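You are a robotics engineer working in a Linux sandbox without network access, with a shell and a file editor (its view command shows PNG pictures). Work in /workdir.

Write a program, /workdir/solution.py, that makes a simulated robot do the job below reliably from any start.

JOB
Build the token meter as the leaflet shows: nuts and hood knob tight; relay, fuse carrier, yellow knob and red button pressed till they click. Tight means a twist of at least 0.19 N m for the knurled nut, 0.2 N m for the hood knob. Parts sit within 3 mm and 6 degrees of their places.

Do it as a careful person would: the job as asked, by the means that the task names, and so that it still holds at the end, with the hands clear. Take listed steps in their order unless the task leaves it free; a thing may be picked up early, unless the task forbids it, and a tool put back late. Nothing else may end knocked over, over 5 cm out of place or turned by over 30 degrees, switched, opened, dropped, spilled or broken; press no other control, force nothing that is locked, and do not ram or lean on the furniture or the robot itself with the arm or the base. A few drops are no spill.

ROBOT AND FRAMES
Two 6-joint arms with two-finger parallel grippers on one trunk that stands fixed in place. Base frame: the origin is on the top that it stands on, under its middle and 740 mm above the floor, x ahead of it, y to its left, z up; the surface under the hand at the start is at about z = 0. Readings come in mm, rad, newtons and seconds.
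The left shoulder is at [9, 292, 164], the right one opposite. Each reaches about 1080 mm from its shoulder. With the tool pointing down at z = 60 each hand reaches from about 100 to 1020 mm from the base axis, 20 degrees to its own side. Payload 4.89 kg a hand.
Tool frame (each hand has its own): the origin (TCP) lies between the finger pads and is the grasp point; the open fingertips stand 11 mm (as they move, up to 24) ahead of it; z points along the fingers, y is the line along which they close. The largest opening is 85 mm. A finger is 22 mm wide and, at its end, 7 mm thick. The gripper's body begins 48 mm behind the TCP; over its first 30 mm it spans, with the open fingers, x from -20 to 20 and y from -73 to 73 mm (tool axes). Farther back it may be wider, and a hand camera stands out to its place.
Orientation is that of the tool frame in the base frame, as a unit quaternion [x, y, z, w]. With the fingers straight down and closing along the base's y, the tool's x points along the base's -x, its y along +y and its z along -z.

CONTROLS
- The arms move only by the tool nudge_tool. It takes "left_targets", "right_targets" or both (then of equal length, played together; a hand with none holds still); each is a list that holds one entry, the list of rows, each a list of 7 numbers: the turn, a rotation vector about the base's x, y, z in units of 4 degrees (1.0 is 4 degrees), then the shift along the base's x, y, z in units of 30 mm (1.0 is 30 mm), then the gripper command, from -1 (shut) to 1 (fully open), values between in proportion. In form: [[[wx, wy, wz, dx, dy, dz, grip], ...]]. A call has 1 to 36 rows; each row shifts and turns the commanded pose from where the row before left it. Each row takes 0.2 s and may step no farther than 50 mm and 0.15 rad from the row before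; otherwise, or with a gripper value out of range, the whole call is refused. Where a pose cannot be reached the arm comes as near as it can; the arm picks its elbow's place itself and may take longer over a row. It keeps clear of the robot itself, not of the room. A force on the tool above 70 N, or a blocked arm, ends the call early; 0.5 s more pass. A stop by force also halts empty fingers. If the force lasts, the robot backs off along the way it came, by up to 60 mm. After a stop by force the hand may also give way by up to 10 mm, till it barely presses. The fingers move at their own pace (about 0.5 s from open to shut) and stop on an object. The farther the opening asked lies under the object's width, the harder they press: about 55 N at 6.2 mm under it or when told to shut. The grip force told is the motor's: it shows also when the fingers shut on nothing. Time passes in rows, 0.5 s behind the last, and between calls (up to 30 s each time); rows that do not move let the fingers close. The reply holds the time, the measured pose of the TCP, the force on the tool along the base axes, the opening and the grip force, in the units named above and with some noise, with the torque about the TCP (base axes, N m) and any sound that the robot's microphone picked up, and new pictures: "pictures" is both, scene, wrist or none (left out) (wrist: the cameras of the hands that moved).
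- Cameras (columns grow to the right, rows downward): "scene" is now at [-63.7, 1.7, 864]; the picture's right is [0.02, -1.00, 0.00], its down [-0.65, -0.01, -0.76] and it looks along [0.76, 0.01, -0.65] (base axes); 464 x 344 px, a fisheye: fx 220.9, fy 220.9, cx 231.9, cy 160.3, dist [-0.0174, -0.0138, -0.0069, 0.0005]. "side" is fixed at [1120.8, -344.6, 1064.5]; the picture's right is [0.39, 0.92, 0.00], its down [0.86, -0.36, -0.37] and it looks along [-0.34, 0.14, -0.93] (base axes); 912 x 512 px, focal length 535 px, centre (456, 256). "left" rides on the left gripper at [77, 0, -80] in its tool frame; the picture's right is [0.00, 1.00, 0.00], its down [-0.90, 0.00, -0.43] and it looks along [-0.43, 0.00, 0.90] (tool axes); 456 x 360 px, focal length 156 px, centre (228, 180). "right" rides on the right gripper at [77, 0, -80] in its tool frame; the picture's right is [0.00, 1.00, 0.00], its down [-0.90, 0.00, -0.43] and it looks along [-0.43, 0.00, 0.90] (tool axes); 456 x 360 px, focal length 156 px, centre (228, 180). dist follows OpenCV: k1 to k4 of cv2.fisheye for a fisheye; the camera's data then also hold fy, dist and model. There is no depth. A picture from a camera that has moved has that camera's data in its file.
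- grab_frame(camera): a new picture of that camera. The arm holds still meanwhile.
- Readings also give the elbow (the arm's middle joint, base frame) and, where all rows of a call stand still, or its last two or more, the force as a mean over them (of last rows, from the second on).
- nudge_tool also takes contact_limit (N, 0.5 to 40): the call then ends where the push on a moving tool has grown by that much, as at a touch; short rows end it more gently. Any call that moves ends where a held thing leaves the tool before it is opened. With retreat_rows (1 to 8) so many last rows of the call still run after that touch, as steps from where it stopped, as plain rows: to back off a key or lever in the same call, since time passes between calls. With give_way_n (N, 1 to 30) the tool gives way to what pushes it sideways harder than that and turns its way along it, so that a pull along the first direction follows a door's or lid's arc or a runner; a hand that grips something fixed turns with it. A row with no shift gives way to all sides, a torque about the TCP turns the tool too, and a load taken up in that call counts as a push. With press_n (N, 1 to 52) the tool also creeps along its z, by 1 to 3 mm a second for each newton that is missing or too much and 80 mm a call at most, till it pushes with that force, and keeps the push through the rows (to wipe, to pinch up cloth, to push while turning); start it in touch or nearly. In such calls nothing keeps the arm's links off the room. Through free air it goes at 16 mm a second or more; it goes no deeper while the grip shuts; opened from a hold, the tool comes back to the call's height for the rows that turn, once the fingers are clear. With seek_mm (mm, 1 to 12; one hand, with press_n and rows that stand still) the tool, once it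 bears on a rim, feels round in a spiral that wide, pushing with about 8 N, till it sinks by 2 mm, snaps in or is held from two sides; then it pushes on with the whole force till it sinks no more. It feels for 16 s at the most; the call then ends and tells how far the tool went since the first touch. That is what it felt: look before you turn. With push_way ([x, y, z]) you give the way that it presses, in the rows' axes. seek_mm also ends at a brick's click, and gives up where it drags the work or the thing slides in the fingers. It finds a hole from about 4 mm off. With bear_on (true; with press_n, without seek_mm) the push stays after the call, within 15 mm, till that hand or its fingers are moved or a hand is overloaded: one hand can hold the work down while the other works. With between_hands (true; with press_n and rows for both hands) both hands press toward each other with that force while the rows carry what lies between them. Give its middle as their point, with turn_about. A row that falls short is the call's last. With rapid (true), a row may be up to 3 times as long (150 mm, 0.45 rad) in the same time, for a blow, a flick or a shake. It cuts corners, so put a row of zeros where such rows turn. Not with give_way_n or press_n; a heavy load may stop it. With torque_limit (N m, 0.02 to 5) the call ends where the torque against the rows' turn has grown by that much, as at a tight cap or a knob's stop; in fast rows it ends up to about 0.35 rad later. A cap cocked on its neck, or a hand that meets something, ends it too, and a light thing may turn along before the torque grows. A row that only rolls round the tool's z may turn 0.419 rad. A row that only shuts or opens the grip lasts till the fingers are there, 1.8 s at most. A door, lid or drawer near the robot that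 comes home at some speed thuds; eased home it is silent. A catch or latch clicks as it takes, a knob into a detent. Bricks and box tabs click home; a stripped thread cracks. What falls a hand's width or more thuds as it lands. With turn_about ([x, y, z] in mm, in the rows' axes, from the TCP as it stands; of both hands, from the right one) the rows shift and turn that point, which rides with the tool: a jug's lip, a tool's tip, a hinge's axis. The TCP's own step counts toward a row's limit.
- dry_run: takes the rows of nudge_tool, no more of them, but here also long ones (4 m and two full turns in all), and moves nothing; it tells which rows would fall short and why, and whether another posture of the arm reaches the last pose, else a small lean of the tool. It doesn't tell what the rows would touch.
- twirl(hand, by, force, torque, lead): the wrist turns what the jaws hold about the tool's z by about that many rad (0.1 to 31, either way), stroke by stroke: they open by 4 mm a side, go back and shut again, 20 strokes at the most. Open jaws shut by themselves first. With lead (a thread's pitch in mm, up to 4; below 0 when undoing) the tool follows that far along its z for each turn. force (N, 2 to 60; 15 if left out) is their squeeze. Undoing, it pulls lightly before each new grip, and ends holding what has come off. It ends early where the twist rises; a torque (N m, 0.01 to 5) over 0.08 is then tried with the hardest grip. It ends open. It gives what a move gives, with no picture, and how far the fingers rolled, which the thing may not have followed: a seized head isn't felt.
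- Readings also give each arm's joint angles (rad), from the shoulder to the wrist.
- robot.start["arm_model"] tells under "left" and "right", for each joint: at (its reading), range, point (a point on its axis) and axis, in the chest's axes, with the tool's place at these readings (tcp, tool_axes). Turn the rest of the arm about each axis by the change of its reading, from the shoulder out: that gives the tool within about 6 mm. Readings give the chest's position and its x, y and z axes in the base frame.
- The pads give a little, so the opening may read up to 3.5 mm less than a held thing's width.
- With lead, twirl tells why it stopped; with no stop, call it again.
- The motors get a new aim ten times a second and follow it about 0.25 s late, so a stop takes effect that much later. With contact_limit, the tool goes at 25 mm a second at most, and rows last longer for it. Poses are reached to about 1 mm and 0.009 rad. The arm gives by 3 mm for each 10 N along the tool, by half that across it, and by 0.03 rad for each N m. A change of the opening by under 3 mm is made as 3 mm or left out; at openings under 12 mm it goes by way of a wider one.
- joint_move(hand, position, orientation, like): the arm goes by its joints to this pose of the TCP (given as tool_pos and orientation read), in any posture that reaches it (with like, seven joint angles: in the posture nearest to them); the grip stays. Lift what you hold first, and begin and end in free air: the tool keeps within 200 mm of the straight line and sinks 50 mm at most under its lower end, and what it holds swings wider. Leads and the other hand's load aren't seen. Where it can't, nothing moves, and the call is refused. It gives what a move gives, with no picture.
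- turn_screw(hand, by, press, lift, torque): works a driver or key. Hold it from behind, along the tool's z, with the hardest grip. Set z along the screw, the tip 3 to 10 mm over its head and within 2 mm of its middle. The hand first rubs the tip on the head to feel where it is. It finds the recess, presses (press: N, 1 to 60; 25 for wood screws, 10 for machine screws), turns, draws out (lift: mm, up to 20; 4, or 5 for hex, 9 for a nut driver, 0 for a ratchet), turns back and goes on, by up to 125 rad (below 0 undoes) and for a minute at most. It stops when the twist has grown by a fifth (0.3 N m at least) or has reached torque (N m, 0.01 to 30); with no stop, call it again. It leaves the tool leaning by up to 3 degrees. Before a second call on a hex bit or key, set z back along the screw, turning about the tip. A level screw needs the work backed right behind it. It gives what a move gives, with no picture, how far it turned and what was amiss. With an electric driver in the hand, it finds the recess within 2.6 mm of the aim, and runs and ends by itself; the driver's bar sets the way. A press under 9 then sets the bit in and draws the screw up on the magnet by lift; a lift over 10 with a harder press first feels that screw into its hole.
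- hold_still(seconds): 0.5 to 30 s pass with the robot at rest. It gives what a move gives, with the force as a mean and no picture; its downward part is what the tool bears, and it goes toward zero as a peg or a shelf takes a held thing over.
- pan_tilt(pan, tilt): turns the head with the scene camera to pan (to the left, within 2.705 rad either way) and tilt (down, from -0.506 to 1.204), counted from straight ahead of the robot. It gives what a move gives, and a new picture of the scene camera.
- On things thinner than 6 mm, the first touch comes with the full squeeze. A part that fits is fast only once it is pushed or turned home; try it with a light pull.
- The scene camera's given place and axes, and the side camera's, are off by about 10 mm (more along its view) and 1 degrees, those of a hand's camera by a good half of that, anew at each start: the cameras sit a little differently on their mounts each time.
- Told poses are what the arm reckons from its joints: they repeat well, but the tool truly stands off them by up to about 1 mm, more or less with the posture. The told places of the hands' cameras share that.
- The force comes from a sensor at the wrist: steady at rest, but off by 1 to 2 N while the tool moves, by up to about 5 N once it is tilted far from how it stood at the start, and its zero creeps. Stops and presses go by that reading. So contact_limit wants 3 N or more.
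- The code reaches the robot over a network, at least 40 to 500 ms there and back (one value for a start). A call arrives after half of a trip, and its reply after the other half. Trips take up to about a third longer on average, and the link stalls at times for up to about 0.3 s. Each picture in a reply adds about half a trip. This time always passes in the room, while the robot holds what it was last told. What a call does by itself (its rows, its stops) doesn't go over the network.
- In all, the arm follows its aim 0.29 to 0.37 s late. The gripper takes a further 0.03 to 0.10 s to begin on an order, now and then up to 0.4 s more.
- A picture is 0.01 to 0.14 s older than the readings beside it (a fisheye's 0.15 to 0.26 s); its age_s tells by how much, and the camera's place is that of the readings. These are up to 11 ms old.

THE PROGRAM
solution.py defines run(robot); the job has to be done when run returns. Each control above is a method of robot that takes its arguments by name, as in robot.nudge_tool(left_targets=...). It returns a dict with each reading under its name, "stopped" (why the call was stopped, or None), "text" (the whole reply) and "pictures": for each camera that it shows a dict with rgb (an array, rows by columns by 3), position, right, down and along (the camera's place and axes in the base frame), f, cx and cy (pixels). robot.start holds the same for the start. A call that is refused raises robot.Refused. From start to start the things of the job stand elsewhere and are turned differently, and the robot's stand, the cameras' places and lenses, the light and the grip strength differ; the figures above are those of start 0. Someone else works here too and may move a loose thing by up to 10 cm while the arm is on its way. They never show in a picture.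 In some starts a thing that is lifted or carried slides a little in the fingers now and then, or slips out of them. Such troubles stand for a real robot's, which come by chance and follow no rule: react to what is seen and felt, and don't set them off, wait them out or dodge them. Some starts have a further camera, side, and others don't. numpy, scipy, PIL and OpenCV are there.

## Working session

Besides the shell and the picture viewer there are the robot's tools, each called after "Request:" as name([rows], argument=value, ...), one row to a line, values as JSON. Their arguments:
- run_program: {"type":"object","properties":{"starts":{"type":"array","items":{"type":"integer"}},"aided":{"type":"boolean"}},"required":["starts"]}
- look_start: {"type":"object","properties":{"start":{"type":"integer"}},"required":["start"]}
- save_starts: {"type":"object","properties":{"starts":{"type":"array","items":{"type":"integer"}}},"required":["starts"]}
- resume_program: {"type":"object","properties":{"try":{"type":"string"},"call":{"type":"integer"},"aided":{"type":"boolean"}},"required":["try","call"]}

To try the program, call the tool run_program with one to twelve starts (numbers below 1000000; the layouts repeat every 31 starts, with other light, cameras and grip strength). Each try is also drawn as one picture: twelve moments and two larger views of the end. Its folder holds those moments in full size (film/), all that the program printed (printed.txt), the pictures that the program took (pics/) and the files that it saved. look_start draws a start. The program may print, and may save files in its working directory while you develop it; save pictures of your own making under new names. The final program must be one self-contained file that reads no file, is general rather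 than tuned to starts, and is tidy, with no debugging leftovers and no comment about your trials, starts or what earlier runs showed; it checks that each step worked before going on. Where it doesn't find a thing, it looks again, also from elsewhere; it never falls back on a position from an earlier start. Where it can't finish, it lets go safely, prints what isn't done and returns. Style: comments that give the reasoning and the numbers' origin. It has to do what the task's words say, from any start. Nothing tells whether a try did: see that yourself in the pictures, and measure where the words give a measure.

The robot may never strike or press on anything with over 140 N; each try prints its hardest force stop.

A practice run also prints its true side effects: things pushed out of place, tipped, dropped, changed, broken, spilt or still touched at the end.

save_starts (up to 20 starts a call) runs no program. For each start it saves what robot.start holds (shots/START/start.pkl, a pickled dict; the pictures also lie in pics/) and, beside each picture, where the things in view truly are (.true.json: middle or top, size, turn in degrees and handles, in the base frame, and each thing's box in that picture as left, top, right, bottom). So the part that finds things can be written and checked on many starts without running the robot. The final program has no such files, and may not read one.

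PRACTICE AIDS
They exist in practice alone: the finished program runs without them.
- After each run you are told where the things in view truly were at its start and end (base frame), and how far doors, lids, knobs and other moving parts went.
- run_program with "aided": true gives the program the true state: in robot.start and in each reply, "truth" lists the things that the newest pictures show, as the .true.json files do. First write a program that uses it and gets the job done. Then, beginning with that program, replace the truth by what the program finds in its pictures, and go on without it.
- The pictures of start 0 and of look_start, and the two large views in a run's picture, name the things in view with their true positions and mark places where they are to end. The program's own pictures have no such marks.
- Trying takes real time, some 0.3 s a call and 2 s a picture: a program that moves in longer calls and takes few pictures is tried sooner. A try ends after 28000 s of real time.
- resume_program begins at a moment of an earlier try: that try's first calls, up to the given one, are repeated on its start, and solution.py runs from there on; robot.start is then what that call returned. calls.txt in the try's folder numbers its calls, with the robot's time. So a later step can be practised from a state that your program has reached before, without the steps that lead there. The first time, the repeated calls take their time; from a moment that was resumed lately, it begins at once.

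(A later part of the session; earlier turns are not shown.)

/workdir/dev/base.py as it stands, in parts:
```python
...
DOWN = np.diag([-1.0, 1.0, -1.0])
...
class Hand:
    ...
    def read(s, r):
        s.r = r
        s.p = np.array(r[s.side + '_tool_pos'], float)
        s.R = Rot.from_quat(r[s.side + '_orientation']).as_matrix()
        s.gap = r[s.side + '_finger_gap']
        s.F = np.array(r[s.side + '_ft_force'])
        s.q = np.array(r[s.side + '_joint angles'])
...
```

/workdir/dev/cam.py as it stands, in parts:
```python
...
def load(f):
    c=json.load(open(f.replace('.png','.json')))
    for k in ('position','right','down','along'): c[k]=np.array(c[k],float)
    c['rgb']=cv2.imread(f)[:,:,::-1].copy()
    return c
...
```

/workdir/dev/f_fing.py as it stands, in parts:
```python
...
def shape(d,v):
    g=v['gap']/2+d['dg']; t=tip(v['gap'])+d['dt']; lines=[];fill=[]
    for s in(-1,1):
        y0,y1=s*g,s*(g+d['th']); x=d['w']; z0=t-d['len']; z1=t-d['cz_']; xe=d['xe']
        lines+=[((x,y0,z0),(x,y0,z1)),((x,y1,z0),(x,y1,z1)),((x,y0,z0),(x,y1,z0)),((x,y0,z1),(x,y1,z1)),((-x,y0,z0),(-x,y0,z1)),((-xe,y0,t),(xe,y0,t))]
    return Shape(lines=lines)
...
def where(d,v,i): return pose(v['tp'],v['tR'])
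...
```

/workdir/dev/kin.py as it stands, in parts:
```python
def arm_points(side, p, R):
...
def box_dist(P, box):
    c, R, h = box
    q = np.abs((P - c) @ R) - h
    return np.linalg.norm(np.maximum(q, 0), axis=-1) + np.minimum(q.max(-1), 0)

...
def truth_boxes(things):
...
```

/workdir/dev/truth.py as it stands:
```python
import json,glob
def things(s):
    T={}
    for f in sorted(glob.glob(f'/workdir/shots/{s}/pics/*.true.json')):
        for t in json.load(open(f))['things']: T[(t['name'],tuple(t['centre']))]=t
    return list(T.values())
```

View /workdir/pics/m.png

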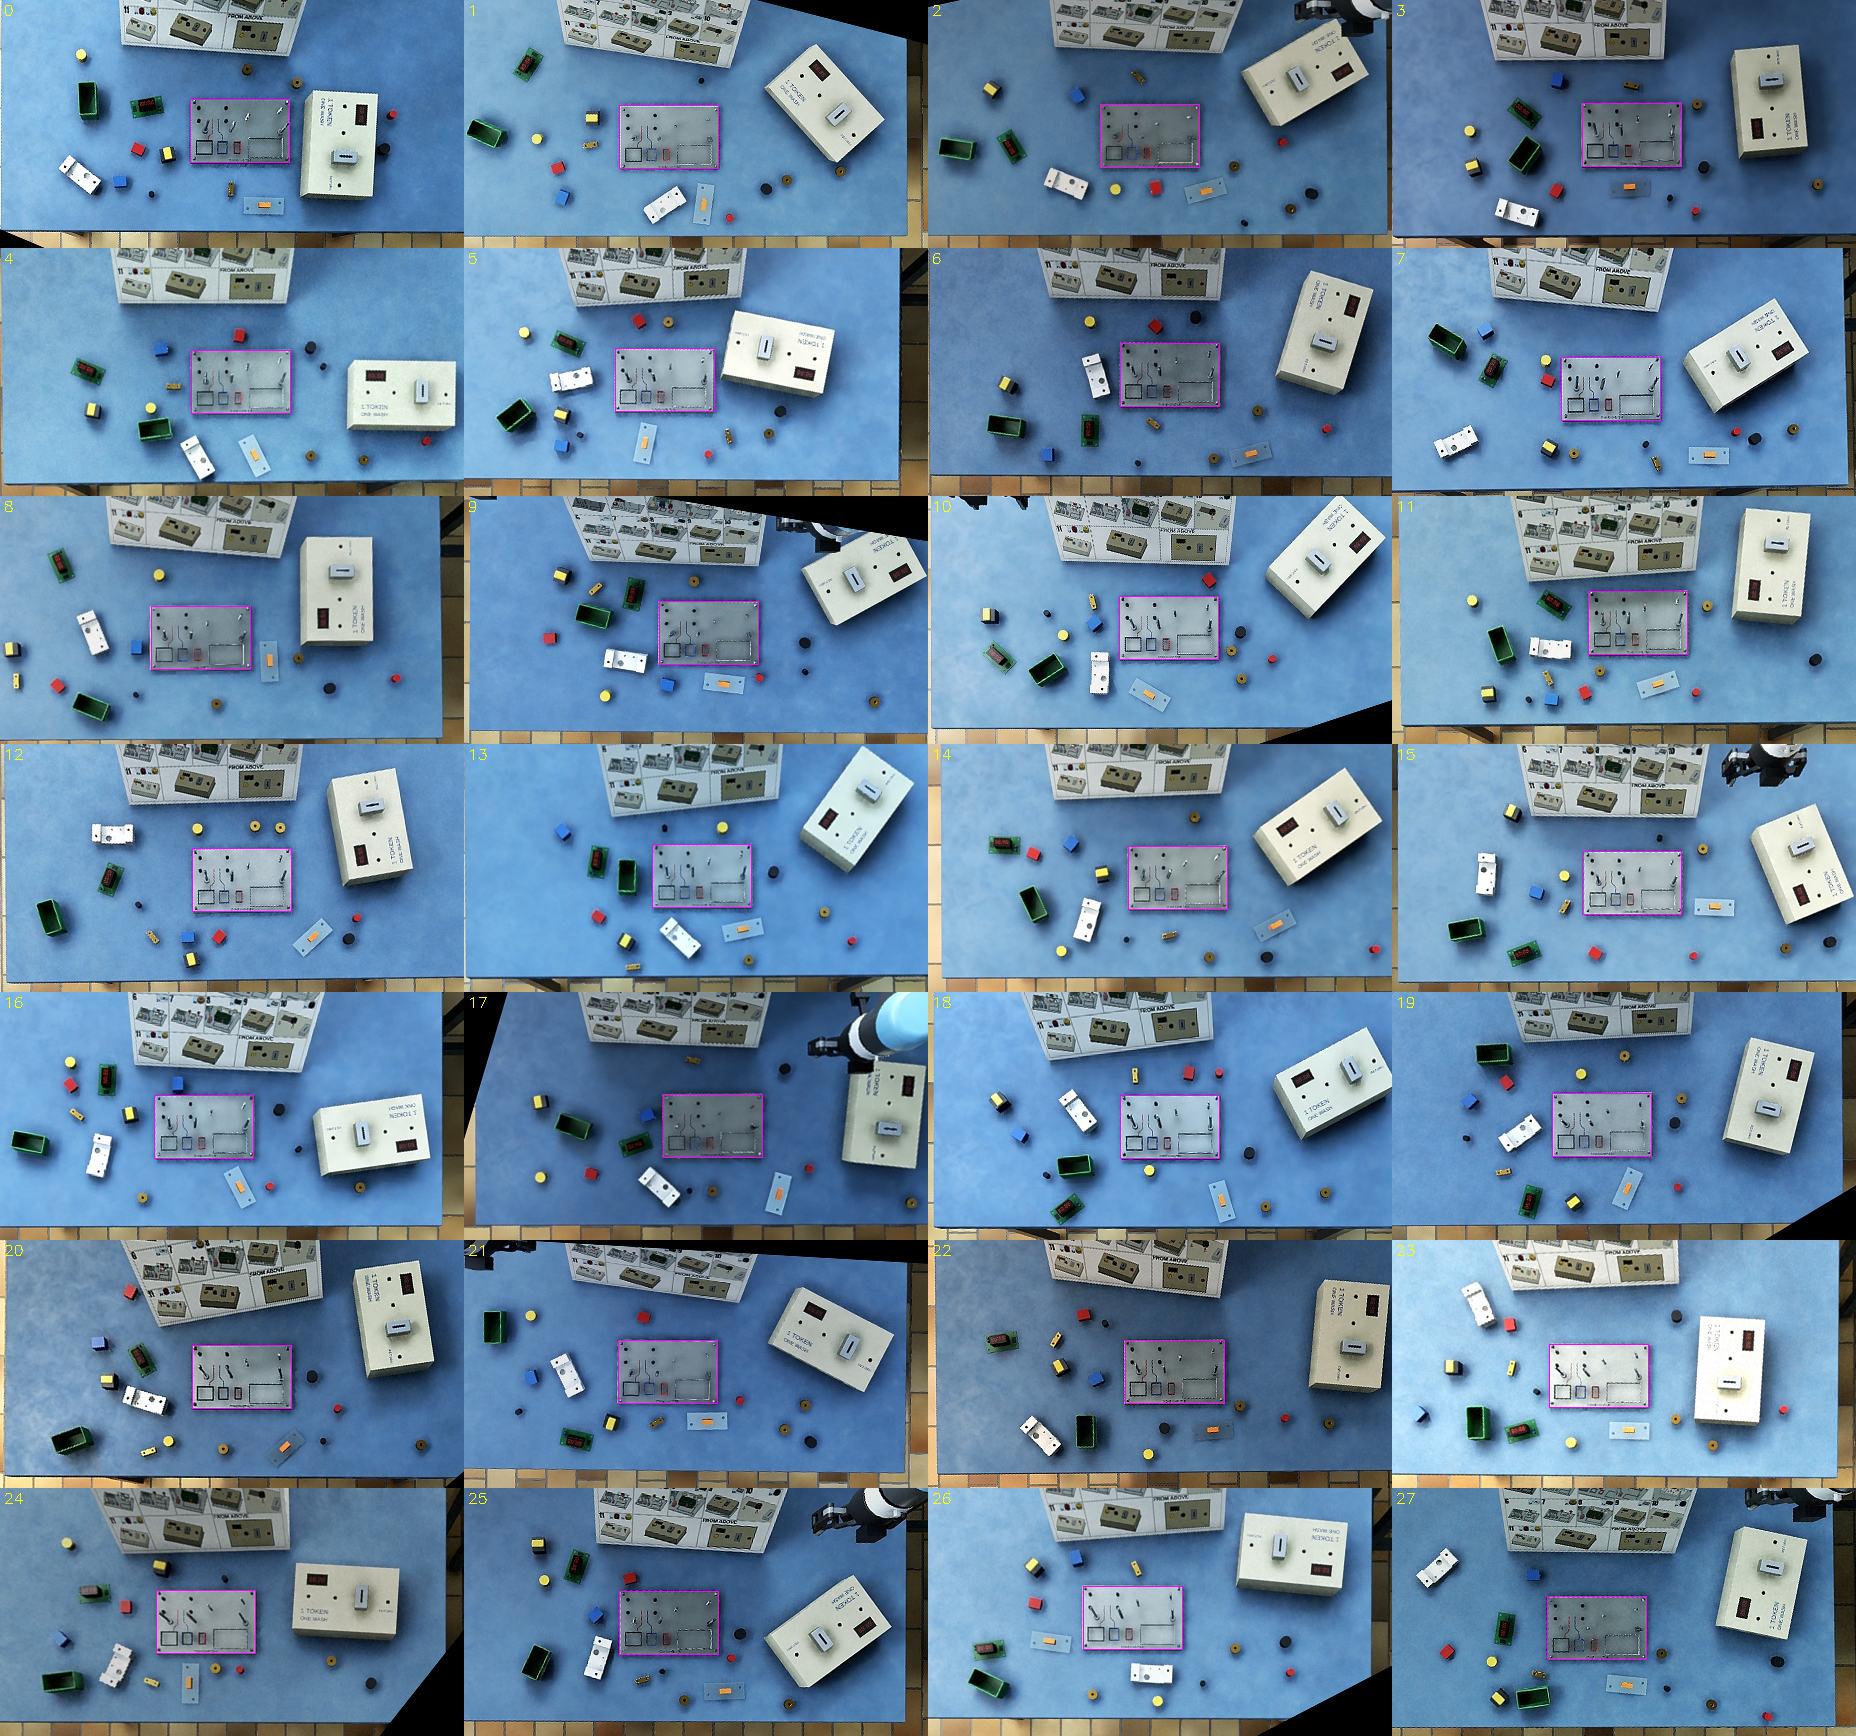

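```bash
cd /workdir/dev; cat > r1.py <<'EOF'
from base import *
exec(open('kin.py').read())
from truth import things
PL=pickle.load(open('plates.pkl','rb'))
def caps(A,p,R):
    l, E, K, W = A['l'], A['E'], A['K'], A['W']; z=R[:,2]
    return dict(up=(A['base']+138*l,E+138*l,83),el=(E+10*l,E+150*l,62),fore=(E+7*l,K-127*l,42),w1=(K-135*l,K,44),w2=(K-20*A['a6'],W,44),w3=(W-15*z,p-110*z,44))
def clr(side,p,R,bx):
    A=arm_points(side,p,R)
    if A is None: return None
    t=np.linspace(0,1,30)[:,None]
    return {k:box_dist(a+t*(b-a),bx).min()-r for k,(a,b,r) in caps(A,p,R).items()},A['D']
spots=dict(tr=(-90,-42,40),relay=(-45,-42,45),fuse=(-8,-42,45),board=(-70,40,48),track=(55,38,30),mag=(67,47,38),nut2=(95,46,65),cup=(62,-42,52),button=(100,-3,95))
for s in range(31):
    T=things(s); bx=truth_boxes([t for t in T if 'leaflet' in t['name']])[0]
    y=min((-150,-210,-250),key=lambda y:abs(y-PL[s][1]))
    worst={};Dm=0
    for k,(u,v,z) in spots.items():
        c,D=clr('right',np.array([785-v,y+u,z]),DOWN,bx); Dm=max(Dm,D)
        for n,x in c.items():
            if x<worst.get(n,(999,))[0]: worst[n]=(round(x),k)
    print(s,y,round(Dm),worst)
EOF
python3 r1.py
```

```text
0 -150 737 {'up': (72, 'cup'), 'el': (81, 'cup'), 'fore': (82, 'cup'), 'w1': (133, 'mag'), 'w2': (117, 'mag'), 'w3': (149, 'mag')}
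1 -250 702 {'up': (90, 'tr'), 'el': (113, 'cup'), 'fore': (93, 'track'), 'w1': (126, 'mag'), 'w2': (109, 'mag'), 'w3': (143, 'mag')}
2 -210 715 {'up': (78, 'cup'), 'el': (101, 'cup'), 'fore': (96, 'track'), 'w1': (149, 'mag'), 'w2': (132, 'mag'), 'w3': (167, 'mag')}
3 -150 737 {'up': (80, 'cup'), 'el': (88, 'cup'), 'fore': (75, 'cup'), 'w1': (128, 'mag'), 'w2': (111, 'mag'), 'w3': (145, 'mag')}
4 -150 737 {'up': (74, 'cup'), 'el': (84, 'cup'), 'fore': (79, 'cup'), 'w1': (136, 'mag'), 'w2': (119, 'mag'), 'w3': (152, 'mag')}
5 -250 702 {'up': (93, 'cup'), 'el': (121, 'cup'), 'fore': (81, 'board'), 'w1': (129, 'board'), 'w2': (122, 'mag'), 'w3': (160, 'mag')}
6 -150 737 {'up': (80, 'cup'), 'el': (87, 'cup'), 'fore': (76, 'cup'), 'w1': (126, 'mag'), 'w2': (110, 'mag'), 'w3': (143, 'mag')}
7 -210 715 {'up': (81, 'cup'), 'el': (101, 'cup'), 'fore': (96, 'track'), 'w1': (139, 'mag'), 'w2': (122, 'mag'), 'w3': (155, 'mag')}
8 -250 702 {'up': (82, 'tr'), 'el': (112, 'cup'), 'fore': (98, 'track'), 'w1': (145, 'mag'), 'w2': (128, 'mag'), 'w3': (163, 'mag')}
9 -150 737 {'up': (89, 'cup'), 'el': (92, 'cup'), 'fore': (72, 'track'), 'w1': (112, 'mag'), 'w2': (96, 'mag'), 'w3': (128, 'mag')}
10 -150 737 {'up': (94, 'cup'), 'el': (96, 'cup'), 'fore': (67, 'track'), 'w1': (104, 'mag'), 'w2': (88, 'mag'), 'w3': (121, 'mag')}
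11 -150 737 {'up': (124, 'cup'), 'el': (127, 'cup'), 'fore': (42, 'track'), 'w1': (72, 'mag'), 'w2': (56, 'mag'), 'w3': (91, 'mag')}
12 -150 737 {'up': (74, 'cup'), 'el': (85, 'cup'), 'fore': (78, 'cup'), 'w1': (139, 'mag'), 'w2': (123, 'mag'), 'w3': (157, 'mag')}
13 -150 737 {'up': (90, 'cup'), 'el': (102, 'cup'), 'fore': (64, 'track'), 'w1': (116, 'board'), 'w2': (100, 'board'), 'w3': (138, 'board')}
14 -150 737 {'up': (69, 'cup'), 'el': (83, 'cup'), 'fore': (80, 'cup'), 'w1': (148, 'mag'), 'w2': (131, 'mag'), 'w3': (166, 'mag')}
15 -150 737 {'up': (91, 'cup'), 'el': (94, 'cup'), 'fore': (70, 'track'), 'w1': (111, 'mag'), 'w2': (95, 'mag'), 'w3': (128, 'mag')}
16 -250 702 {'up': (127, 'cup'), 'el': (137, 'cup'), 'fore': (60, 'track'), 'w1': (89, 'mag'), 'w2': (72, 'mag'), 'w3': (108, 'mag')}
17 -150 737 {'up': (71, 'cup'), 'el': (82, 'cup'), 'fore': (81, 'cup'), 'w1': (139, 'mag'), 'w2': (122, 'mag'), 'w3': (155, 'mag')}
18 -150 737 {'up': (72, 'cup'), 'el': (88, 'cup'), 'fore': (76, 'cup'), 'w1': (141, 'board'), 'w2': (126, 'board'), 'w3': (164, 'board')}
19 -250 702 {'up': (84, 'cup'), 'el': (115, 'cup'), 'fore': (91, 'track'), 'w1': (148, 'board'), 'w2': (134, 'mag'), 'w3': (171, 'mag')}
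20 -150 737 {'up': (96, 'cup'), 'el': (111, 'cup'), 'fore': (56, 'board'), 'w1': (96, 'board'), 'w2': (88, 'board'), 'w3': (125, 'board')}
21 -250 702 {'up': (92, 'tr'), 'el': (115, 'cup'), 'fore': (91, 'track'), 'w1': (127, 'mag'), 'w2': (111, 'mag'), 'w3': (145, 'mag')}
22 -150 737 {'up': (69, 'cup'), 'el': (79, 'cup'), 'fore': (85, 'cup'), 'w1': (132, 'mag'), 'w2': (116, 'mag'), 'w3': (146, 'mag')}
23 -250 702 {'up': (78, 'cup'), 'el': (113, 'cup'), 'fore': (95, 'track'), 'w1': (153, 'board'), 'w2': (142, 'mag'), 'w3': (180, 'mag')}
24 -250 702 {'up': (109, 'cup'), 'el': (128, 'cup'), 'fore': (71, 'track'), 'w1': (117, 'mag'), 'w2': (100, 'mag'), 'w3': (137, 'mag')}
25 -250 702 {'up': (101, 'cup'), 'el': (120, 'cup'), 'fore': (82, 'track'), 'w1': (124, 'mag'), 'w2': (107, 'mag'), 'w3': (142, 'mag')}
26 -250 702 {'up': (91, 'cup'), 'el': (120, 'cup'), 'fore': (83, 'board'), 'w1': (132, 'board'), 'w2': (125, 'mag'), 'w3': (163, 'mag')}
27 -250 702 {'up': (100, 'cup'), 'el': (121, 'cup'), 'fore': (81, 'track'), 'w1': (127, 'mag'), 'w2': (110, 'mag'), 'w3': (147, 'mag')}
28 -150 737 {'up': (84, 'cup'), 'el': (89, 'cup'), 'fore': (74, 'cup'), 'w1': (119, 'mag'), 'w2': (102, 'mag'), 'w3': (135, 'mag')}
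29 -250 702 {'up': (92, 'tr'), 'el': (116, 'cup'), 'fore': (90, 'track'), 'w1': (134, 'mag'), 'w2': (117, 'mag'), 'w3': (152, 'mag')}
30 -250 702 {'up': (98, 'cup'), 'el': (120, 'cup'), 'fore': (82, 'track'), 'w1': (131, 'mag'), 'w2': (114, 'mag'), 'w3': (150, 'mag')}
```

```bash
mkdir -p /workdir/src && cd /workdir/src
cat > m1_geometry.py <<'EOF'
"""Builds the token meter in the leaflet's order, guided by the hand cameras and the wrist forces.

Lengths are in mm, angles in degrees, forces in N. A pose is a 4 x 4 matrix.
"""
import itertools
import math
from dataclasses import dataclass, field

import cv2
import numpy as np
from scipy.spatial.transform import Rotation


class Trouble(Exception):
    """A step did not work out. The message says what was seen or felt."""


# ---------------------------------------------------------------- geometry

def pose(position=(0, 0, 0), axes=np.eye(3)):
    T = np.eye(4)
    T[:3, :3], T[:3, 3] = axes, position
    return T


def turn(axis, angle):
    return pose(axes=Rotation.from_euler(axis, angle, degrees=True).as_matrix())


def shift(x=0.0, y=0.0, z=0.0):
    return pose((x, y, z))


def flat(x, y, yaw=0.0, z=0.0):
    return shift(x, y, z) @ turn('z', yaw)


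def nudged(T, step):
    """T shifted along its own axes by step[:3] and turned about them by step[3:]."""
    return T @ pose(step[:3], Rotation.from_rotvec(np.radians(step[3:])).as_matrix())


def inv(T):
    return np.linalg.inv(T)


def apply(T, points):
    return np.asarray(points, float) @ T[:3, :3].T + T[:3, 3]


def unit(v):
    return v / np.maximum(np.linalg.norm(v, axis=-1, keepdims=True), 1e-9)


def yaw_of(T):
    return math.degrees(math.atan2(T[1, 0], T[0, 0]))


def apart(A, B):
    """Distance and angle between two poses."""
    return (np.linalg.norm(A[:3, 3] - B[:3, 3]),
            math.degrees(Rotation.from_matrix(A[:3, :3].T @ B[:3, :3]).magnitude()))


def box(x, y, size_x, size_y, z0, z1):
    """An upright box, as its lowest and its highest corner."""
    return (x - size_x / 2, y - size_y / 2, z0, x + size_x / 2, y + size_y / 2, z1)


def loop(x, y, size_x, size_y, z):
    """The four sides of a level rectangle."""
    corners = [(x + i * size_x / 2, y + j * size_y / 2, z)
               for i, j in ((-1, -1), (1, -1), (1, 1), (-1, 1))]
    return [(corners[k - 1], corners[k]) for k in range(4)]


def box_lines(b):
    outline = ((b[0] + b[3]) / 2, (b[1] + b[4]) / 2, b[3] - b[0], b[4] - b[1])
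    low, high = loop(*outline, b[2]), loop(*outline, b[5])
    return low + high + [(a[0], c[0]) for a, c in zip(low, high)]


def walls(x, y, size_x, size_y, thick, z0, z1):
    """The four boxes that make an open frame."""
    dx, dy = (size_x - thick) / 2, (size_y - thick) / 2
    return ([box(x + s * dx, y, thick, size_y, z0, z1) for s in (-1, 1)]
            + [box(x, y + s * dy, size_x, thick, z0, z1) for s in (-1, 1)])
EOF
cat > m4_planning.py <<'EOF'


# ---------------------------------------------------------------- reach and clearance

DOWN = turn('y', 180)   # fingers straight down, camera on the robot's side
CLEAR = 4.0             # least room between the hand and a thing that it is not to touch


def fingertip(gap):
    """How far the tips stand ahead of the TCP: they swing on links, 11 mm open, 24 mm shut."""
    return math.sqrt(57.5 ** 2 - (gap / 2 - 5.5) ** 2) - 33


def finger_boxes(gap):
    """Pad, its backing and the link behind it, for both fingers, in the tool frame."""
    g, t = gap / 2, fingertip(gap)
    return [b for s in (-1, 1) for b in (box(0, s * (g + 3.5), 22, 7, t - 38, t),
                                         box(0, s * (g + 10.5), 16, 7, t - 38, t - 7),
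                                         box(0, s * (g + 16), 27, 32, t - 58, t - 38))]


# The gripper's body, its neck and the camera, each with some 6 mm to spare.
HAND_BOXES = [box(0, 0, 50, 156, -100, -46), box(0, 0, 126, 100, -160, -74),
              box(70, 0, 72, 54, -124, -76)]


def arm_posture(side, tools):
    """Solves the arm for a stack of tool poses.

    Returns its links as (start, end, radius), the wrist's roll and whether it reaches. The
    lengths and side offsets are those of robot.start['arm_model'].
    """
    inward = 1.0 if side == 'right' else -1.0
    base = np.array([60.0, -420.0 * inward, 164.0])
    x, z, tcp = tools[:, :3, 0], tools[:, :3, 2], tools[:, :3, 3]
    wrist = tcp - 242 * z
    d = wrist - base
    radius = np.hypot(d[:, 0], d[:, 1])
    swing = np.arctan2(d[:, 1], d[:, 0]) - inward * np.arcsin(134 / np.maximum(radius, 134))
    ahead = np.c_[np.cos(swing), np.sin(swing), 0 * swing]
    across = np.c_[-np.sin(swing), np.cos(swing), 0 * swing]
    axis = unit(np.cross(z, across))
    knuckle = wrist - 100 * axis
    out, up = ((knuckle - base) * ahead).sum(1), knuckle[:, 2] - base[2]
    span = np.hypot(out, up)
    bend = np.arccos(np.clip((span ** 2 + 425 ** 2 - 392 ** 2) / (2 * 425 * span), -1, 1))
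    rise = (np.arctan2(up, out) + bend)[:, None]
    elbow = base + 425 * (np.cos(rise) * ahead + np.sin(rise) * (0, 0, 1))
    roll = np.degrees(np.arctan2(-(x * np.cross(z, axis)).sum(1), -(x * axis).sum(1)))
    # Near full stretch (817) the elbow drops fast, and the wrist rolls 175 degrees at most.
    reaches = (span > 250) & (span < 800) & (np.abs(roll) < 170)
    n = inward * across
    links = [(base + 138 * n, elbow + 138 * n, 90), (elbow + 10 * n, elbow + 150 * n, 85),
             (elbow + 7 * n, knuckle - 127 * n, 64), (knuckle - 127 * n, knuckle, 62),
             (knuckle, wrist, 60), (wrist, tcp - 140 * z, 52)]
    return links, roll, reaches


class Solids:
    """Boxes in any pose, gathered from (pose, boxes) pairs."""

    def __init__(self, groups):
        boxes = [(T, np.array(b, float)) for T, group in groups for b in group]
        self.centres = np.array([apply(T, (b[:3] + b[3:]) / 2) for T, b in boxes])
        self.axes = np.array([T[:3, :3] for T, _ in boxes])
        self.halves = np.array([(b[3:] - b[:3]) / 2 for _, b in boxes])

    def distance_to_points(self, points):
        local = (points.reshape(-1, 3) - self.centres[:, None]) @ self.axes
        outside = np.maximum(np.abs(local) - self.halves[:, None], 0)
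        return np.sqrt((outside ** 2).sum(-1).min(0)).reshape(points.shape[:-1])

    def distance_to_solids(self, others, frames):
        """A lower bound on the distance to the others, as they ride on each of the frames."""
        least = np.full(len(frames), np.inf)
        for centre, axes, half in zip(others.centres, others.axes, others.halves):
            at, axes = frames[:, :3, :3] @ centre + frames[:, :3, 3], frames[:, :3, :3] @ axes
            d = self.centres - at[:, None]
            mixed = np.abs(axes.transpose(0, 2, 1)[:, None] @ self.axes)
            there = np.abs(d @ axes) - half - np.einsum('nbij,bj->nbi', mixed, self.halves)
            here = np.abs(np.einsum('nbi,bij->nbj', d, self.axes)) - self.halves - half @ mixed
            gaps = [(np.maximum(side, 0) ** 2).sum(-1) for side in (there, here)]
            least = np.minimum(least, np.sqrt(np.maximum(*gaps).min(1)))
        return least


def clearance(side, tools, gap, room, load=()):
    """Room left round the arm, the hand and its load at each tool pose; -1 if out of reach."""
    tools = np.reshape(tools, (-1, 4, 4))
    links, _, reaches = arm_posture(side, tools)
    least = np.full(len(tools), -1.0)
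    if reaches.any():
        hand = Solids([(np.eye(4), finger_boxes(gap) + HAND_BOXES), *load])
        free = room.distance_to_solids(hand, tools[reaches])
        for start, end, radius in links:
            count = 12 if np.linalg.norm(end[0] - start[0]) > 200 else 4
            points = np.linspace(start[reaches], end[reaches], count)
            free = np.minimum(free, room.distance_to_points(points).min(0) - radius)
        least[reaches] = free
    return least


def to_chart(side, tool):
    """A tool pose as position, lean and yaw, with the yaw counted on through the wrist's range.

    A straight line in these six numbers never winds the wrist past its stop.
    """
    z = tool[:3, 2]
    lean = unit(np.array([z[1], -z[0], 0.0])) * math.acos(np.clip(-z[2], -1, 1))
    yaw = yaw_of(pose(axes=Rotation.from_rotvec(-lean).as_matrix()) @ tool @ DOWN)
    rough = -arm_posture(side, tool[None])[1][0]
    return np.r_[tool[:3, 3], np.degrees(lean[:2]), rough + (yaw - rough + 180) % 360 - 180]


def from_chart(points):
    lean = Rotation.from_rotvec(np.radians(np.c_[points[:, 3:5], np.zeros(len(points))]))
    tools = np.tile(np.eye(4), (len(points), 1, 1))
    tools[:, :3, :3] = (lean * Rotation.from_euler('z', points[:, 5:], degrees=True)).as_matrix()
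    tools[:, :3, 3] = points[:, :3]
    return tools @ DOWN


def steps_between(a, b, stride, twist):
    """Even steps from a to b on the chart, without a itself."""
    count = max(np.linalg.norm((b - a)[:3]) / stride, np.linalg.norm((b - a)[3:]) / twist, 1)
    return np.linspace(a, b, math.ceil(count) + 1)[1:]


def route(side, start, goal, gap, room, load=()):
    """Corners on the chart of a free way from start to goal, or None.

    The wanted room grows with the distance from either end, so the hand leaves and arrives
    closely but travels well above everything.
    """
    a, b = to_chart(side, start), to_chart(side, goal)
    at_ends = np.clip(clearance(side, [start, goal], gap, room, load) - 1, 0, CLEAR)

    def is_free(corners, wanted):
        for p, q in zip(corners, corners[1:]):
            points = steps_between(p, q, 12, 4)
            way = [np.linalg.norm(points - end, axis=1) for end in (a, b)]
            need = np.minimum(np.minimum(*(c + 0.12 * w for c, w in zip(at_ends, way))), wanted)
            if (clearance(side, from_chart(points), gap, room, load) < need).any():
                return False
        return True

    def raised(p, z):
        return np.r_[p[:2], max(p[2], z), p[3:]]

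    def drawn_in(p, z):
        return raised(p, z) - (0.4 * max(z - p[2], 0), 0, 0, 0, 0, 0)

    def candidates():
        if np.linalg.norm((a - b)[:2]) < 60 or min(a[2], b[2]) > 150:
            yield [a, b]
        for z in (160, 200, 130, 250, 310):
            yield [a, raised(a, z), raised(b, z), b]
            yield [a, drawn_in(a, z), drawn_in(b, z), b]
        random = np.random.default_rng(0)
        for _ in range(150):
            p, q = (end + random.normal((0, 0, 50, 0, 0, 0), (25, 25, 30, 6, 6, 10))
                    for end in (a, b))
            middle = random.normal(raised((a + b) / 2, 220), (60, 60, 50, 10, 10, 25))
            yield [a, p, middle, q, b]

    for wanted in (20, 2 * CLEAR):
        for corners in candidates():
            if is_free(corners, wanted):
                return corners
    return None
EOF
cd ../dev; cat > t1.py <<'EOF'
exec(open('../src/m1_geometry.py').read()); exec(open('../src/m4_planning.py').read())
import pickle
L=pickle.load(open('../runs/006_start0/log.pkl','rb'))
for k in list(L)[::9]:
    v=L[k]; T=pose(v['tp'],v['tR']); c=to_chart(v['side'],T)
    print(k,v['side'],np.round(c),np.round(arm_posture(v['side'],T[None])[1]),np.round(np.degrees(v['q'])),np.abs(from_chart(c[None])[0]-T).max()<1e-6)
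EOF
python3 t1.py
```

```text
plate0 right [ 797. -149.  179.    0.   -0.    0.] [10.] [10. 42.  0. 56. 98. 90. 10.] True
plate9 right [ 857. -199.  115.   -0.   -0.    0.] [6.] [  6.  51.   0.  50. 101.  90.   6.] True
timer_board_obl60 right [ 739. -354.   51.   30.  -18.   60.] [-75.] [-18.  33.   0. 104. 145.  56. -75.] True
token_track_top90 right [ 899. -493.   50.    0.    0.   90.] [-104.] [ -14.   57.    0.   49.  105.   90. -104.] True
cash_cup_obl-60 right [ 734. -555.   65.  -30.  -18.  -60.] [40.] [-14.  34.   0. 104. 165. 114.  40.] True
relay_obl60 right [ 942. -400.   45.   30.  -18.   60.] [-73.] [-17.  57.   0.  59. 125.  56. -73.] True
fuse_carrier_obl120 right [ 810. -369.   62.   31.   18.  120.] [-140.] [ -14.   54.    0.   52.   80.   66. -140.] True
minutes_knob_obl0 right [ 650. -546.   55.   -0.  -35.   -0.] [-27.] [-32.  25.   0. 127. 183.  72. -27.] True
hood_knobL_top90 left [828. 264.  44.  -0.   0.  90.] [-92.] [  2.  48.   0.  67. 114.  90.  92.] True
hood4 left [756.  85. 120.  -0. -30.   0.] [-16.] [ 19.  35.   0.  90. 154.  99.  16.] True
```

```bash
cd /workdir/src && cat > m2_parts.py <<'EOF'


# ---------------------------------------------------------------- the parts

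class Shape:
    """What a camera can see of a thing.

    boxes and upright rods (x, y, radius, z0, z1) are solids with sharp edges; fill are boxes that
    only hide; lines and level rings (x, y, radius, z) are further edges.
    """

    def __init__(self, boxes=(), rods=(), lines=(), rings=(), fill=()):
        self.boxes = np.array([*boxes, *fill], float).reshape(-1, 6)
        self.rods = np.array(rods, float).reshape(-1, 5)
        self.lines = np.array([*(line for b in boxes for line in box_lines(b)), *lines], float)
        self.rings = [*rings, *((x, y, r, z) for x, y, r, *ends in rods for z in ends)]

    def edges(self, eye, spacing):
        """Points along the edges as seen from eye, and the edges' directions there."""
        lines = list(self.lines)
        for x, y, r, *ends in self.rods:
            d = eye[:2] - (x, y)
            if np.hypot(*d) > 1.2 * r:
                for s in (-1, 1):
                    a = math.atan2(d[1], d[0]) + s * math.acos(r / np.hypot(*d))
                    lines.append(np.array([(x + r * math.cos(a), y + r * math.sin(a), z)
                                           for z in ends]))
        points, tangents = [], []
        for a, b in lines:
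            count = round(np.linalg.norm(b - a) / spacing)
            points.append(np.linspace(a, b, count + 2)[1:-1])
            tangents.append(np.tile(unit(b - a), (count, 1)))
        for x, y, r, z in self.rings:
            a = np.linspace(0, 2 * np.pi, max(8, round(2 * np.pi * r / spacing)), endpoint=False)
            points.append(np.c_[x + r * np.cos(a), y + r * np.sin(a), 0 * a + z])
            tangents.append(np.c_[-np.sin(a), np.cos(a), 0 * a])
        return np.vstack(points), np.vstack(tangents)

    def hides(self, eye, points, grow=-0.15):
        """Whether the solids, grown by that much, stand between the eye and each point."""
        rays = points - eye
        rays = np.where(np.abs(rays) < 1e-9, 1e-9, rays)[:, None]
        a, b = (self.boxes[:, :3] - grow - eye) / rays, (self.boxes[:, 3:] + grow - eye) / rays
        enter, leave = np.minimum(a, b).max(-1), np.maximum(a, b).min(-1)
        hidden = (np.maximum(enter, 0) < np.minimum(leave, 1)).any(-1)
        centres = self.rods[:, :2] - eye[:2]
        level = (rays[..., :2] ** 2).sum(-1)
        middle = (rays[..., :2] * centres).sum(-1) / level
        miss = ((centres ** 2).sum(-1) - (self.rods[:, 2] + grow) ** 2) / level
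        half = np.sqrt(np.maximum(middle ** 2 - miss, 0))
        a, b = ((self.rods[:, k] + s * grow - eye[2]) / rays[..., 2] for k, s in ((3, -1), (4, 1)))
        enter = np.maximum(middle - half, np.minimum(a, b))
        leave = np.minimum(middle + half, np.maximum(a, b))
        return hidden | (np.maximum(enter, 0) < np.minimum(leave, 1)).any(-1)


@dataclass(frozen=True)
class Grip:
    """Fingers that close along an axis of the part, with their tips so high above its foot."""
    axis: str
    width: float
    tips: float
    x: float = 0.0


@dataclass(eq=False)
class Kind:
    """A kind of part. Its frame lies in the middle of its foot, as it stands in the meter."""
    name: str
    size: tuple
    shape: Shape
    grips: tuple = ()       # the first one leaves room for the fingers inside the meter
    turns: tuple = (0, 180)  # yaws at which it is the same
    bulk: list = None       # boxes to keep clear of

    def __post_init__(self):
        self.bulk = self.bulk or [box(0, 0, *self.size[:2], 0, self.size[2])]


def block(name, size, tips):
    """A plug-in block with a lead-in bevel round its foot."""
    x, y, z = size
    lines = loop(0, 0, x - 2.4, y - 2.4, 0)
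    return Kind(name, size, Shape([box(0, 0, x, y, 1.2, z)], lines=lines),
                (Grip('x', x, tips), Grip('y', y, tips)))


def knob(name, width, height, tips, bore=None):
    rings = [(0, 0, bore / 2, z) for z in (0, height)] if bore else []
    return Kind(name, (width, width, height), Shape(rods=[(0, 0, width / 2, 0, height)], rings=rings),
                (Grip('y', width, tips),), ROUND)


ROUND = tuple(range(0, 360, 15))
STUDS = ((15, 30), (95, 46))
SHAFT, POST, ROD = (-88, 0), (-25, 0), (100, -3)
RIMS = ((-90, -42, 40.4, 34.4), (-45, -42, 24.2, 30.2), (-8, -42, 16.2, 28.2))
STANDOFFS = ((-104, 56), (-36, 56), (-104, 24), (-36, 24))

PLATE = Kind('back plate', (248, 158, 8), Shape(
    [box(0, 0, 248, 158, 0, 8)]
    + [box(i * 115.3, j * 70.2, 5.6, 5.6, 8, 19.6) for i in (-1, 1) for j in (-1, 1)],
    [(*at, 4.15, 8, 16) for at in STANDOFFS] + [(*at, 1.8, 16, 22.5) for at in STANDOFFS[:3]]
    + [(*at, 3, 8, 48) for at in STUDS]
    + [(*SHAFT, 6.6, 8, 16), (*SHAFT, 3, 16, 84), (*POST, 3.7, 8, 64), (*POST, 3, 64, 82),
       (*ROD, 6.2, 8, 14), (*ROD, 3, 14, 84)],
    [line for x, y, a, b in RIMS
     for line in box_lines(box(x, y, a, b, 8, 16)) + loop(x, y, a - 3, b - 3, 16)],
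    fill=[wall for rim in RIMS for wall in walls(*rim, 1.5, 8, 16)]),
    turns=(0,),
    bulk=[box(0, 0, 248, 158, 0, 24), *(box(*at, 8, 8, 0, 50) for at in STUDS),
          *(box(*at, 8, 8, 0, 86) for at in (SHAFT, POST, ROD))])

TRANSFORMER = Kind('transformer', (36, 30, 32), Shape(
    [box(0, 0, 36, 30, 0, 26)], lines=loop(0, 0, 18, 29.5, 32),
    fill=[box(0, 0, 18, 29.5, 26, 31.5)]), (Grip('x', 36, 11), Grip('y', 30, 11)))
BOARD = Kind('timer board', (80, 44, 26), Shape(
    [box(0, 0, 80, 44, 0, 2), box(0, 0, 41, 21, 2, 26), box(-31.3, 0, 9, 14, 2, 4)],
    [(31, -5, 2.5, 2, 11), (31, -13, 2.5, 2, 11)],
    rings=[(x + 70, y - 40, 2.8, 2) for x, y in STANDOFFS[:3]]),
    (Grip('x', 41, 13), Grip('y', 21, 10)), (0,),
    [box(0, 0, 80, 44, 0, 3), box(0, 0, 41, 21, 0, 26), box(31, -9, 5, 13, 0, 11)])
RELAY = block('relay', (20, 26, 32), 19)
FUSE = block('fuse carrier', (12, 24, 30), 16)
TRACK = Kind('token track', (100, 42, 24), Shape(
    [box(0, 0, 60, 42, 0, 12), box(-40, 0, 20, 42, 0, 24), box(40, 0, 20, 42, 0, 24)],
    [(-18, -12, 2, 12, 19), (4, -12, 2, 12, 19)],
    rings=[(-40, -8, 3.5, 24), (40, 8, 3.5, 24), (12, 9, 7.5, 12)]),
    (Grip('y', 42, 2), Grip('x', 20, 14, 40), Grip('x', 20, 14, -40)), (0,),
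    [box(0, 0, 100, 42, 0, 12), box(-40, 0, 20, 42, 0, 24), box(40, 0, 20, 42, 0, 24)])
MAGNET = knob('magnet', 14, 18, 8.5)
RAIL = Kind('gauge rail', (36, 12, 11), Shape(
    [box(0, 0, 36, 12, 0, 11)], rings=[(x, 0, 2.4, 11) for x in (-11, 11)]),
    (Grip('y', 12, 2), Grip('x', 36, 2)))
COVER = Kind('track cover', (100, 42, 18), Shape(
    [box(0, 0, 28, 12, 4, 18)], lines=loop(0, 0, 100, 42, 4),
    rings=[(-40, -8, 3.5, 4), (40, 8, 3.5, 4)]),
    (Grip('y', 12, 6), Grip('x', 28, 6)), bulk=[box(0, 0, 100, 42, 0, 4), box(0, 0, 28, 12, 0, 18)])
NUT = knob('knurled nut', 24.4, 15, 8, bore=6.8)
CUP = Kind('cash cup', (80, 44, 40), Shape(
    lines=loop(0, 0, 80, 44, 0) + loop(0, 0, 80, 44, 40) + loop(0, 0, 76, 40, 40),
    fill=walls(0, 0, 80, 44, 2, 0, 40)), (Grip('y', 44, 15),))
HOOD = Kind('hood', (244, 154, 81), Shape(
    [box(0, 0, 244, 154, 0, 61), box(36, 0, 28, 54, 61, 81)],
    lines=loop(-70, 40, 50, 28, 61) + loop(36, 0, 4.8, 29.5, 81),
    rings=[(*at, 4.5, 61) for at in (SHAFT, POST, ROD)]),
    (Grip('x', 28, 63, 36),), (0,), [box(0, 0, 244, 154, 0, 61), box(36, 0, 28, 54, 0, 81)])
HOOD_KNOB = knob('hood knob', 26.6, 18, 5)
BUTTON = knob('red button', 18, 18, 5)
MINUTES_KNOB = knob('yellow knob', 24.4, 18, 5)


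@dataclass(eq=False)
class Thing:
    kind: Kind
    pose: np.ndarray
    fitted: bool = False


@dataclass
class Step:
    """A part, its place in the plate's frame, and how far above that it first meets its seat."""
    kind: Kind
    place: np.ndarray
    entry: float
    finish: str = 'set'


STEPS = [
    Step(TRANSFORMER, shift(-90, -42, 8), 8),
    Step(BOARD, shift(-70, 40, 16), 8),
    Step(RELAY, shift(-45, -42, 8), 8, 'click'),
    Step(FUSE, shift(-8, -42, 8), 8, 'click'),
    Step(TRACK, shift(55, 38, 8), 42),
    Step(MAGNET, shift(67, 47, 14), 6),
    Step(RAIL, shift(48, 26, 20), 8),
    Step(COVER, shift(55, 38, 32), 18),
    Step(NUT, shift(*STUDS[0], 36), 14, 'screw'),
    Step(NUT, shift(*STUDS[1], 36), 14, 'screw'),
    Step(CUP, shift(62, -42, 8), 6),
    Step(HOOD, shift(0, 0, 8), 20),
    Step(HOOD_KNOB, shift(*POST, 69), 15, 'screw'),
    Step(BUTTON, shift(*ROD, 72), 14, 'click'),
    Step(MINUTES_KNOB, shift(*SHAFT, 72), 14, 'click'),
]
EOF
cat > m5_grasps.py <<'EOF'


# ---------------------------------------------------------------- choosing grasps

SIDES = ('right', 'left')
PLAY = 10.0   # how much wider than a part the fingers open to pass it


@dataclass(eq=False)
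class Grasp:
    """A hand's tool pose in the frame of the part that it holds."""
    side: str
    tool: np.ndarray
    width: float
    lean: float

    def load(self, kind):
        return [(inv(self.tool), kind.bulk)]


def tool_for(grip, yaw, lean):
    """The tool pose for a grip, leaning about the closing line so that the pads stay flat."""
    a = math.radians(abs(lean))
    # The pad's end has cut corners; this is how far they hang below a point 8 mm up the pad.
    hang = max(8 * math.cos(a) + 8 * math.sin(a), 5 * math.cos(a) + 11 * math.sin(a))
    return (flat(grip.x, 0, yaw + (90 if grip.axis == 'x' else 0), grip.tips + hang)
            @ turn('y', lean) @ DOWN @ shift(z=8 - fingertip(grip.width)))


def extent(kind, T):
    """The lowest and highest corner of the box round a part in the pose T."""
    x, y, z = kind.size
    corners = apply(T, list(itertools.product((-x / 2, x / 2), (-y / 2, y / 2), (0, z))))
    return corners.min(0), corners.max(0)


def resting(kind, T):
    """The part turned as in T, with its middle over the origin and its underside at z = 0."""
    low, high = extent(kind, T)
    return shift(*(-(low + high)[:2] / 2), -low[2]) @ T


def stance(kind, T):
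    """Splits a resting part's pose into a level frame under its middle and the pose in that."""
    level_axis = T[:3, 0] if abs(T[2, 2]) > 0.7 else T[:3, 2]
    heading = turn('z', math.degrees(math.atan2(level_axis[1], level_axis[0])))
    rest = resting(kind, inv(heading) @ T)
    return T @ inv(rest), rest


def grasps_on(kind, rest, leans, sides=SIDES, grips=None):
    """Grasps from above on a part that rests so, the most upright first."""
    yaws = (0, 180)
    if rest[2, 2] > 0.7:
        grips = grips or kind.grips
    else:
        x, y, z = 2 * extent(kind, rest)[1] * (1, 1, 0.5)
        grips = grips or [Grip(axis, width, max(2, z - 16)) for axis, width in (('y', y), ('x', x))]
    if kind.turns == ROUND and abs(rest[2, 2]) > 0.7:
        yaws = ROUND[::2]
    return [Grasp(side, inv(rest) @ tool_for(grip, yaw, lean), grip.width, lean)
            for lean in leans for side in sides for grip in grips for yaw in yaws
            if grip.width + PLAY < 85]


def workable(kind, grasp, poses, room):
    """For each pose of the part, whether the hand can come down to this grasp and leave again."""
    gap = grasp.width + PLAY
    hand = Solids([(np.eye(4), finger_boxes(gap) + HAND_BOXES)])
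    if Solids([(np.eye(4), kind.bulk)]).distance_to_solids(hand, grasp.tool[None])[0] < 0.5:
        return np.zeros(len(poses), bool)
    good = np.ones(len(poses), bool)
    for height in (0, 30, 60):
        if good.any():
            tools = shift(z=height) @ np.asarray(poses)[good] @ grasp.tool
            good[good] = clearance(grasp.side, tools, gap, room) > CLEAR
    return good


def fitting_choices(kind, place):
    """Grasps that can put a part in its place, each with the poses in which the part may end."""
    # Only the hood has play enough to go on from a leaning hand, or from the far arm.
    grasps = (grasps_on(kind, np.eye(4), (0, -10, 10, -20, 20, -30, 30), SIDES) if kind is HOOD
              else grasps_on(kind, np.eye(4), (0,), ['right'], kind.grips[:1]))
    for grasp in grasps:
        if kind.turns == ROUND:
            # Turned so that the fingers stand as they do for the first grip of any other part.
            ends = [place @ tool_for(kind.grips[0], yaw, 0) @ inv(grasp.tool) for yaw in (0,)]
        else:
            ends = [place @ turn('z', yaw) for yaw in kind.turns]
        ends = [end for end in ends if arm_posture(grasp.side, np.array(
            [shift(z=z) @ end @ grasp.tool for z in (0, 80)]))[2].all()]
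        if ends:
            yield grasp, ends


def righting_choices(kind, rest):
    """Grasps that lean by about 45 degrees, each with the rest after a quarter turn toward upright."""
    x, y, z = 2 * extent(kind, rest)[1] * (1, 1, 0.5)
    quarter = -90 if rest[0, 2] > 0.7 else 90
    after = resting(kind, turn('y', quarter) @ rest)
    # A little toward the end that comes up, so that the fingers end clear of the mat.
    grip = Grip('y', y, max(2, z / 2 - 8), math.copysign(min(4, x / 4), -quarter))
    for lean in (45, 38, 52):
        for side in SIDES:
            for yaw, sign in ((0, 1), (180, -1)):
                tool = tool_for(grip, yaw, sign * math.copysign(lean, -quarter))
                if y + PLAY < 85:
                    yield Grasp(side, inv(rest) @ tool, y, lean), after


def free_spots(kind, rest, room, near):
    """Poses in which the part would rest on open mat, the nearest first."""
    places = sorted(itertools.product(range(580, 960, 35), range(-640, 260, 35)),
                    key=lambda at: math.dist(at, near))
    spots = np.array([flat(x, y, yaw, 30) @ rest for x, y in places for yaw in range(0, 360, 30)])
    column = Solids([(np.eye(4), kind.bulk)])
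    free = room.distance_to_solids(column, spots) > 22
    spots = shift(z=-30) @ spots[free]
    return spots[room.without_mat.distance_to_solids(column, spots) > 22]
EOF
```

```text
(no output)
```

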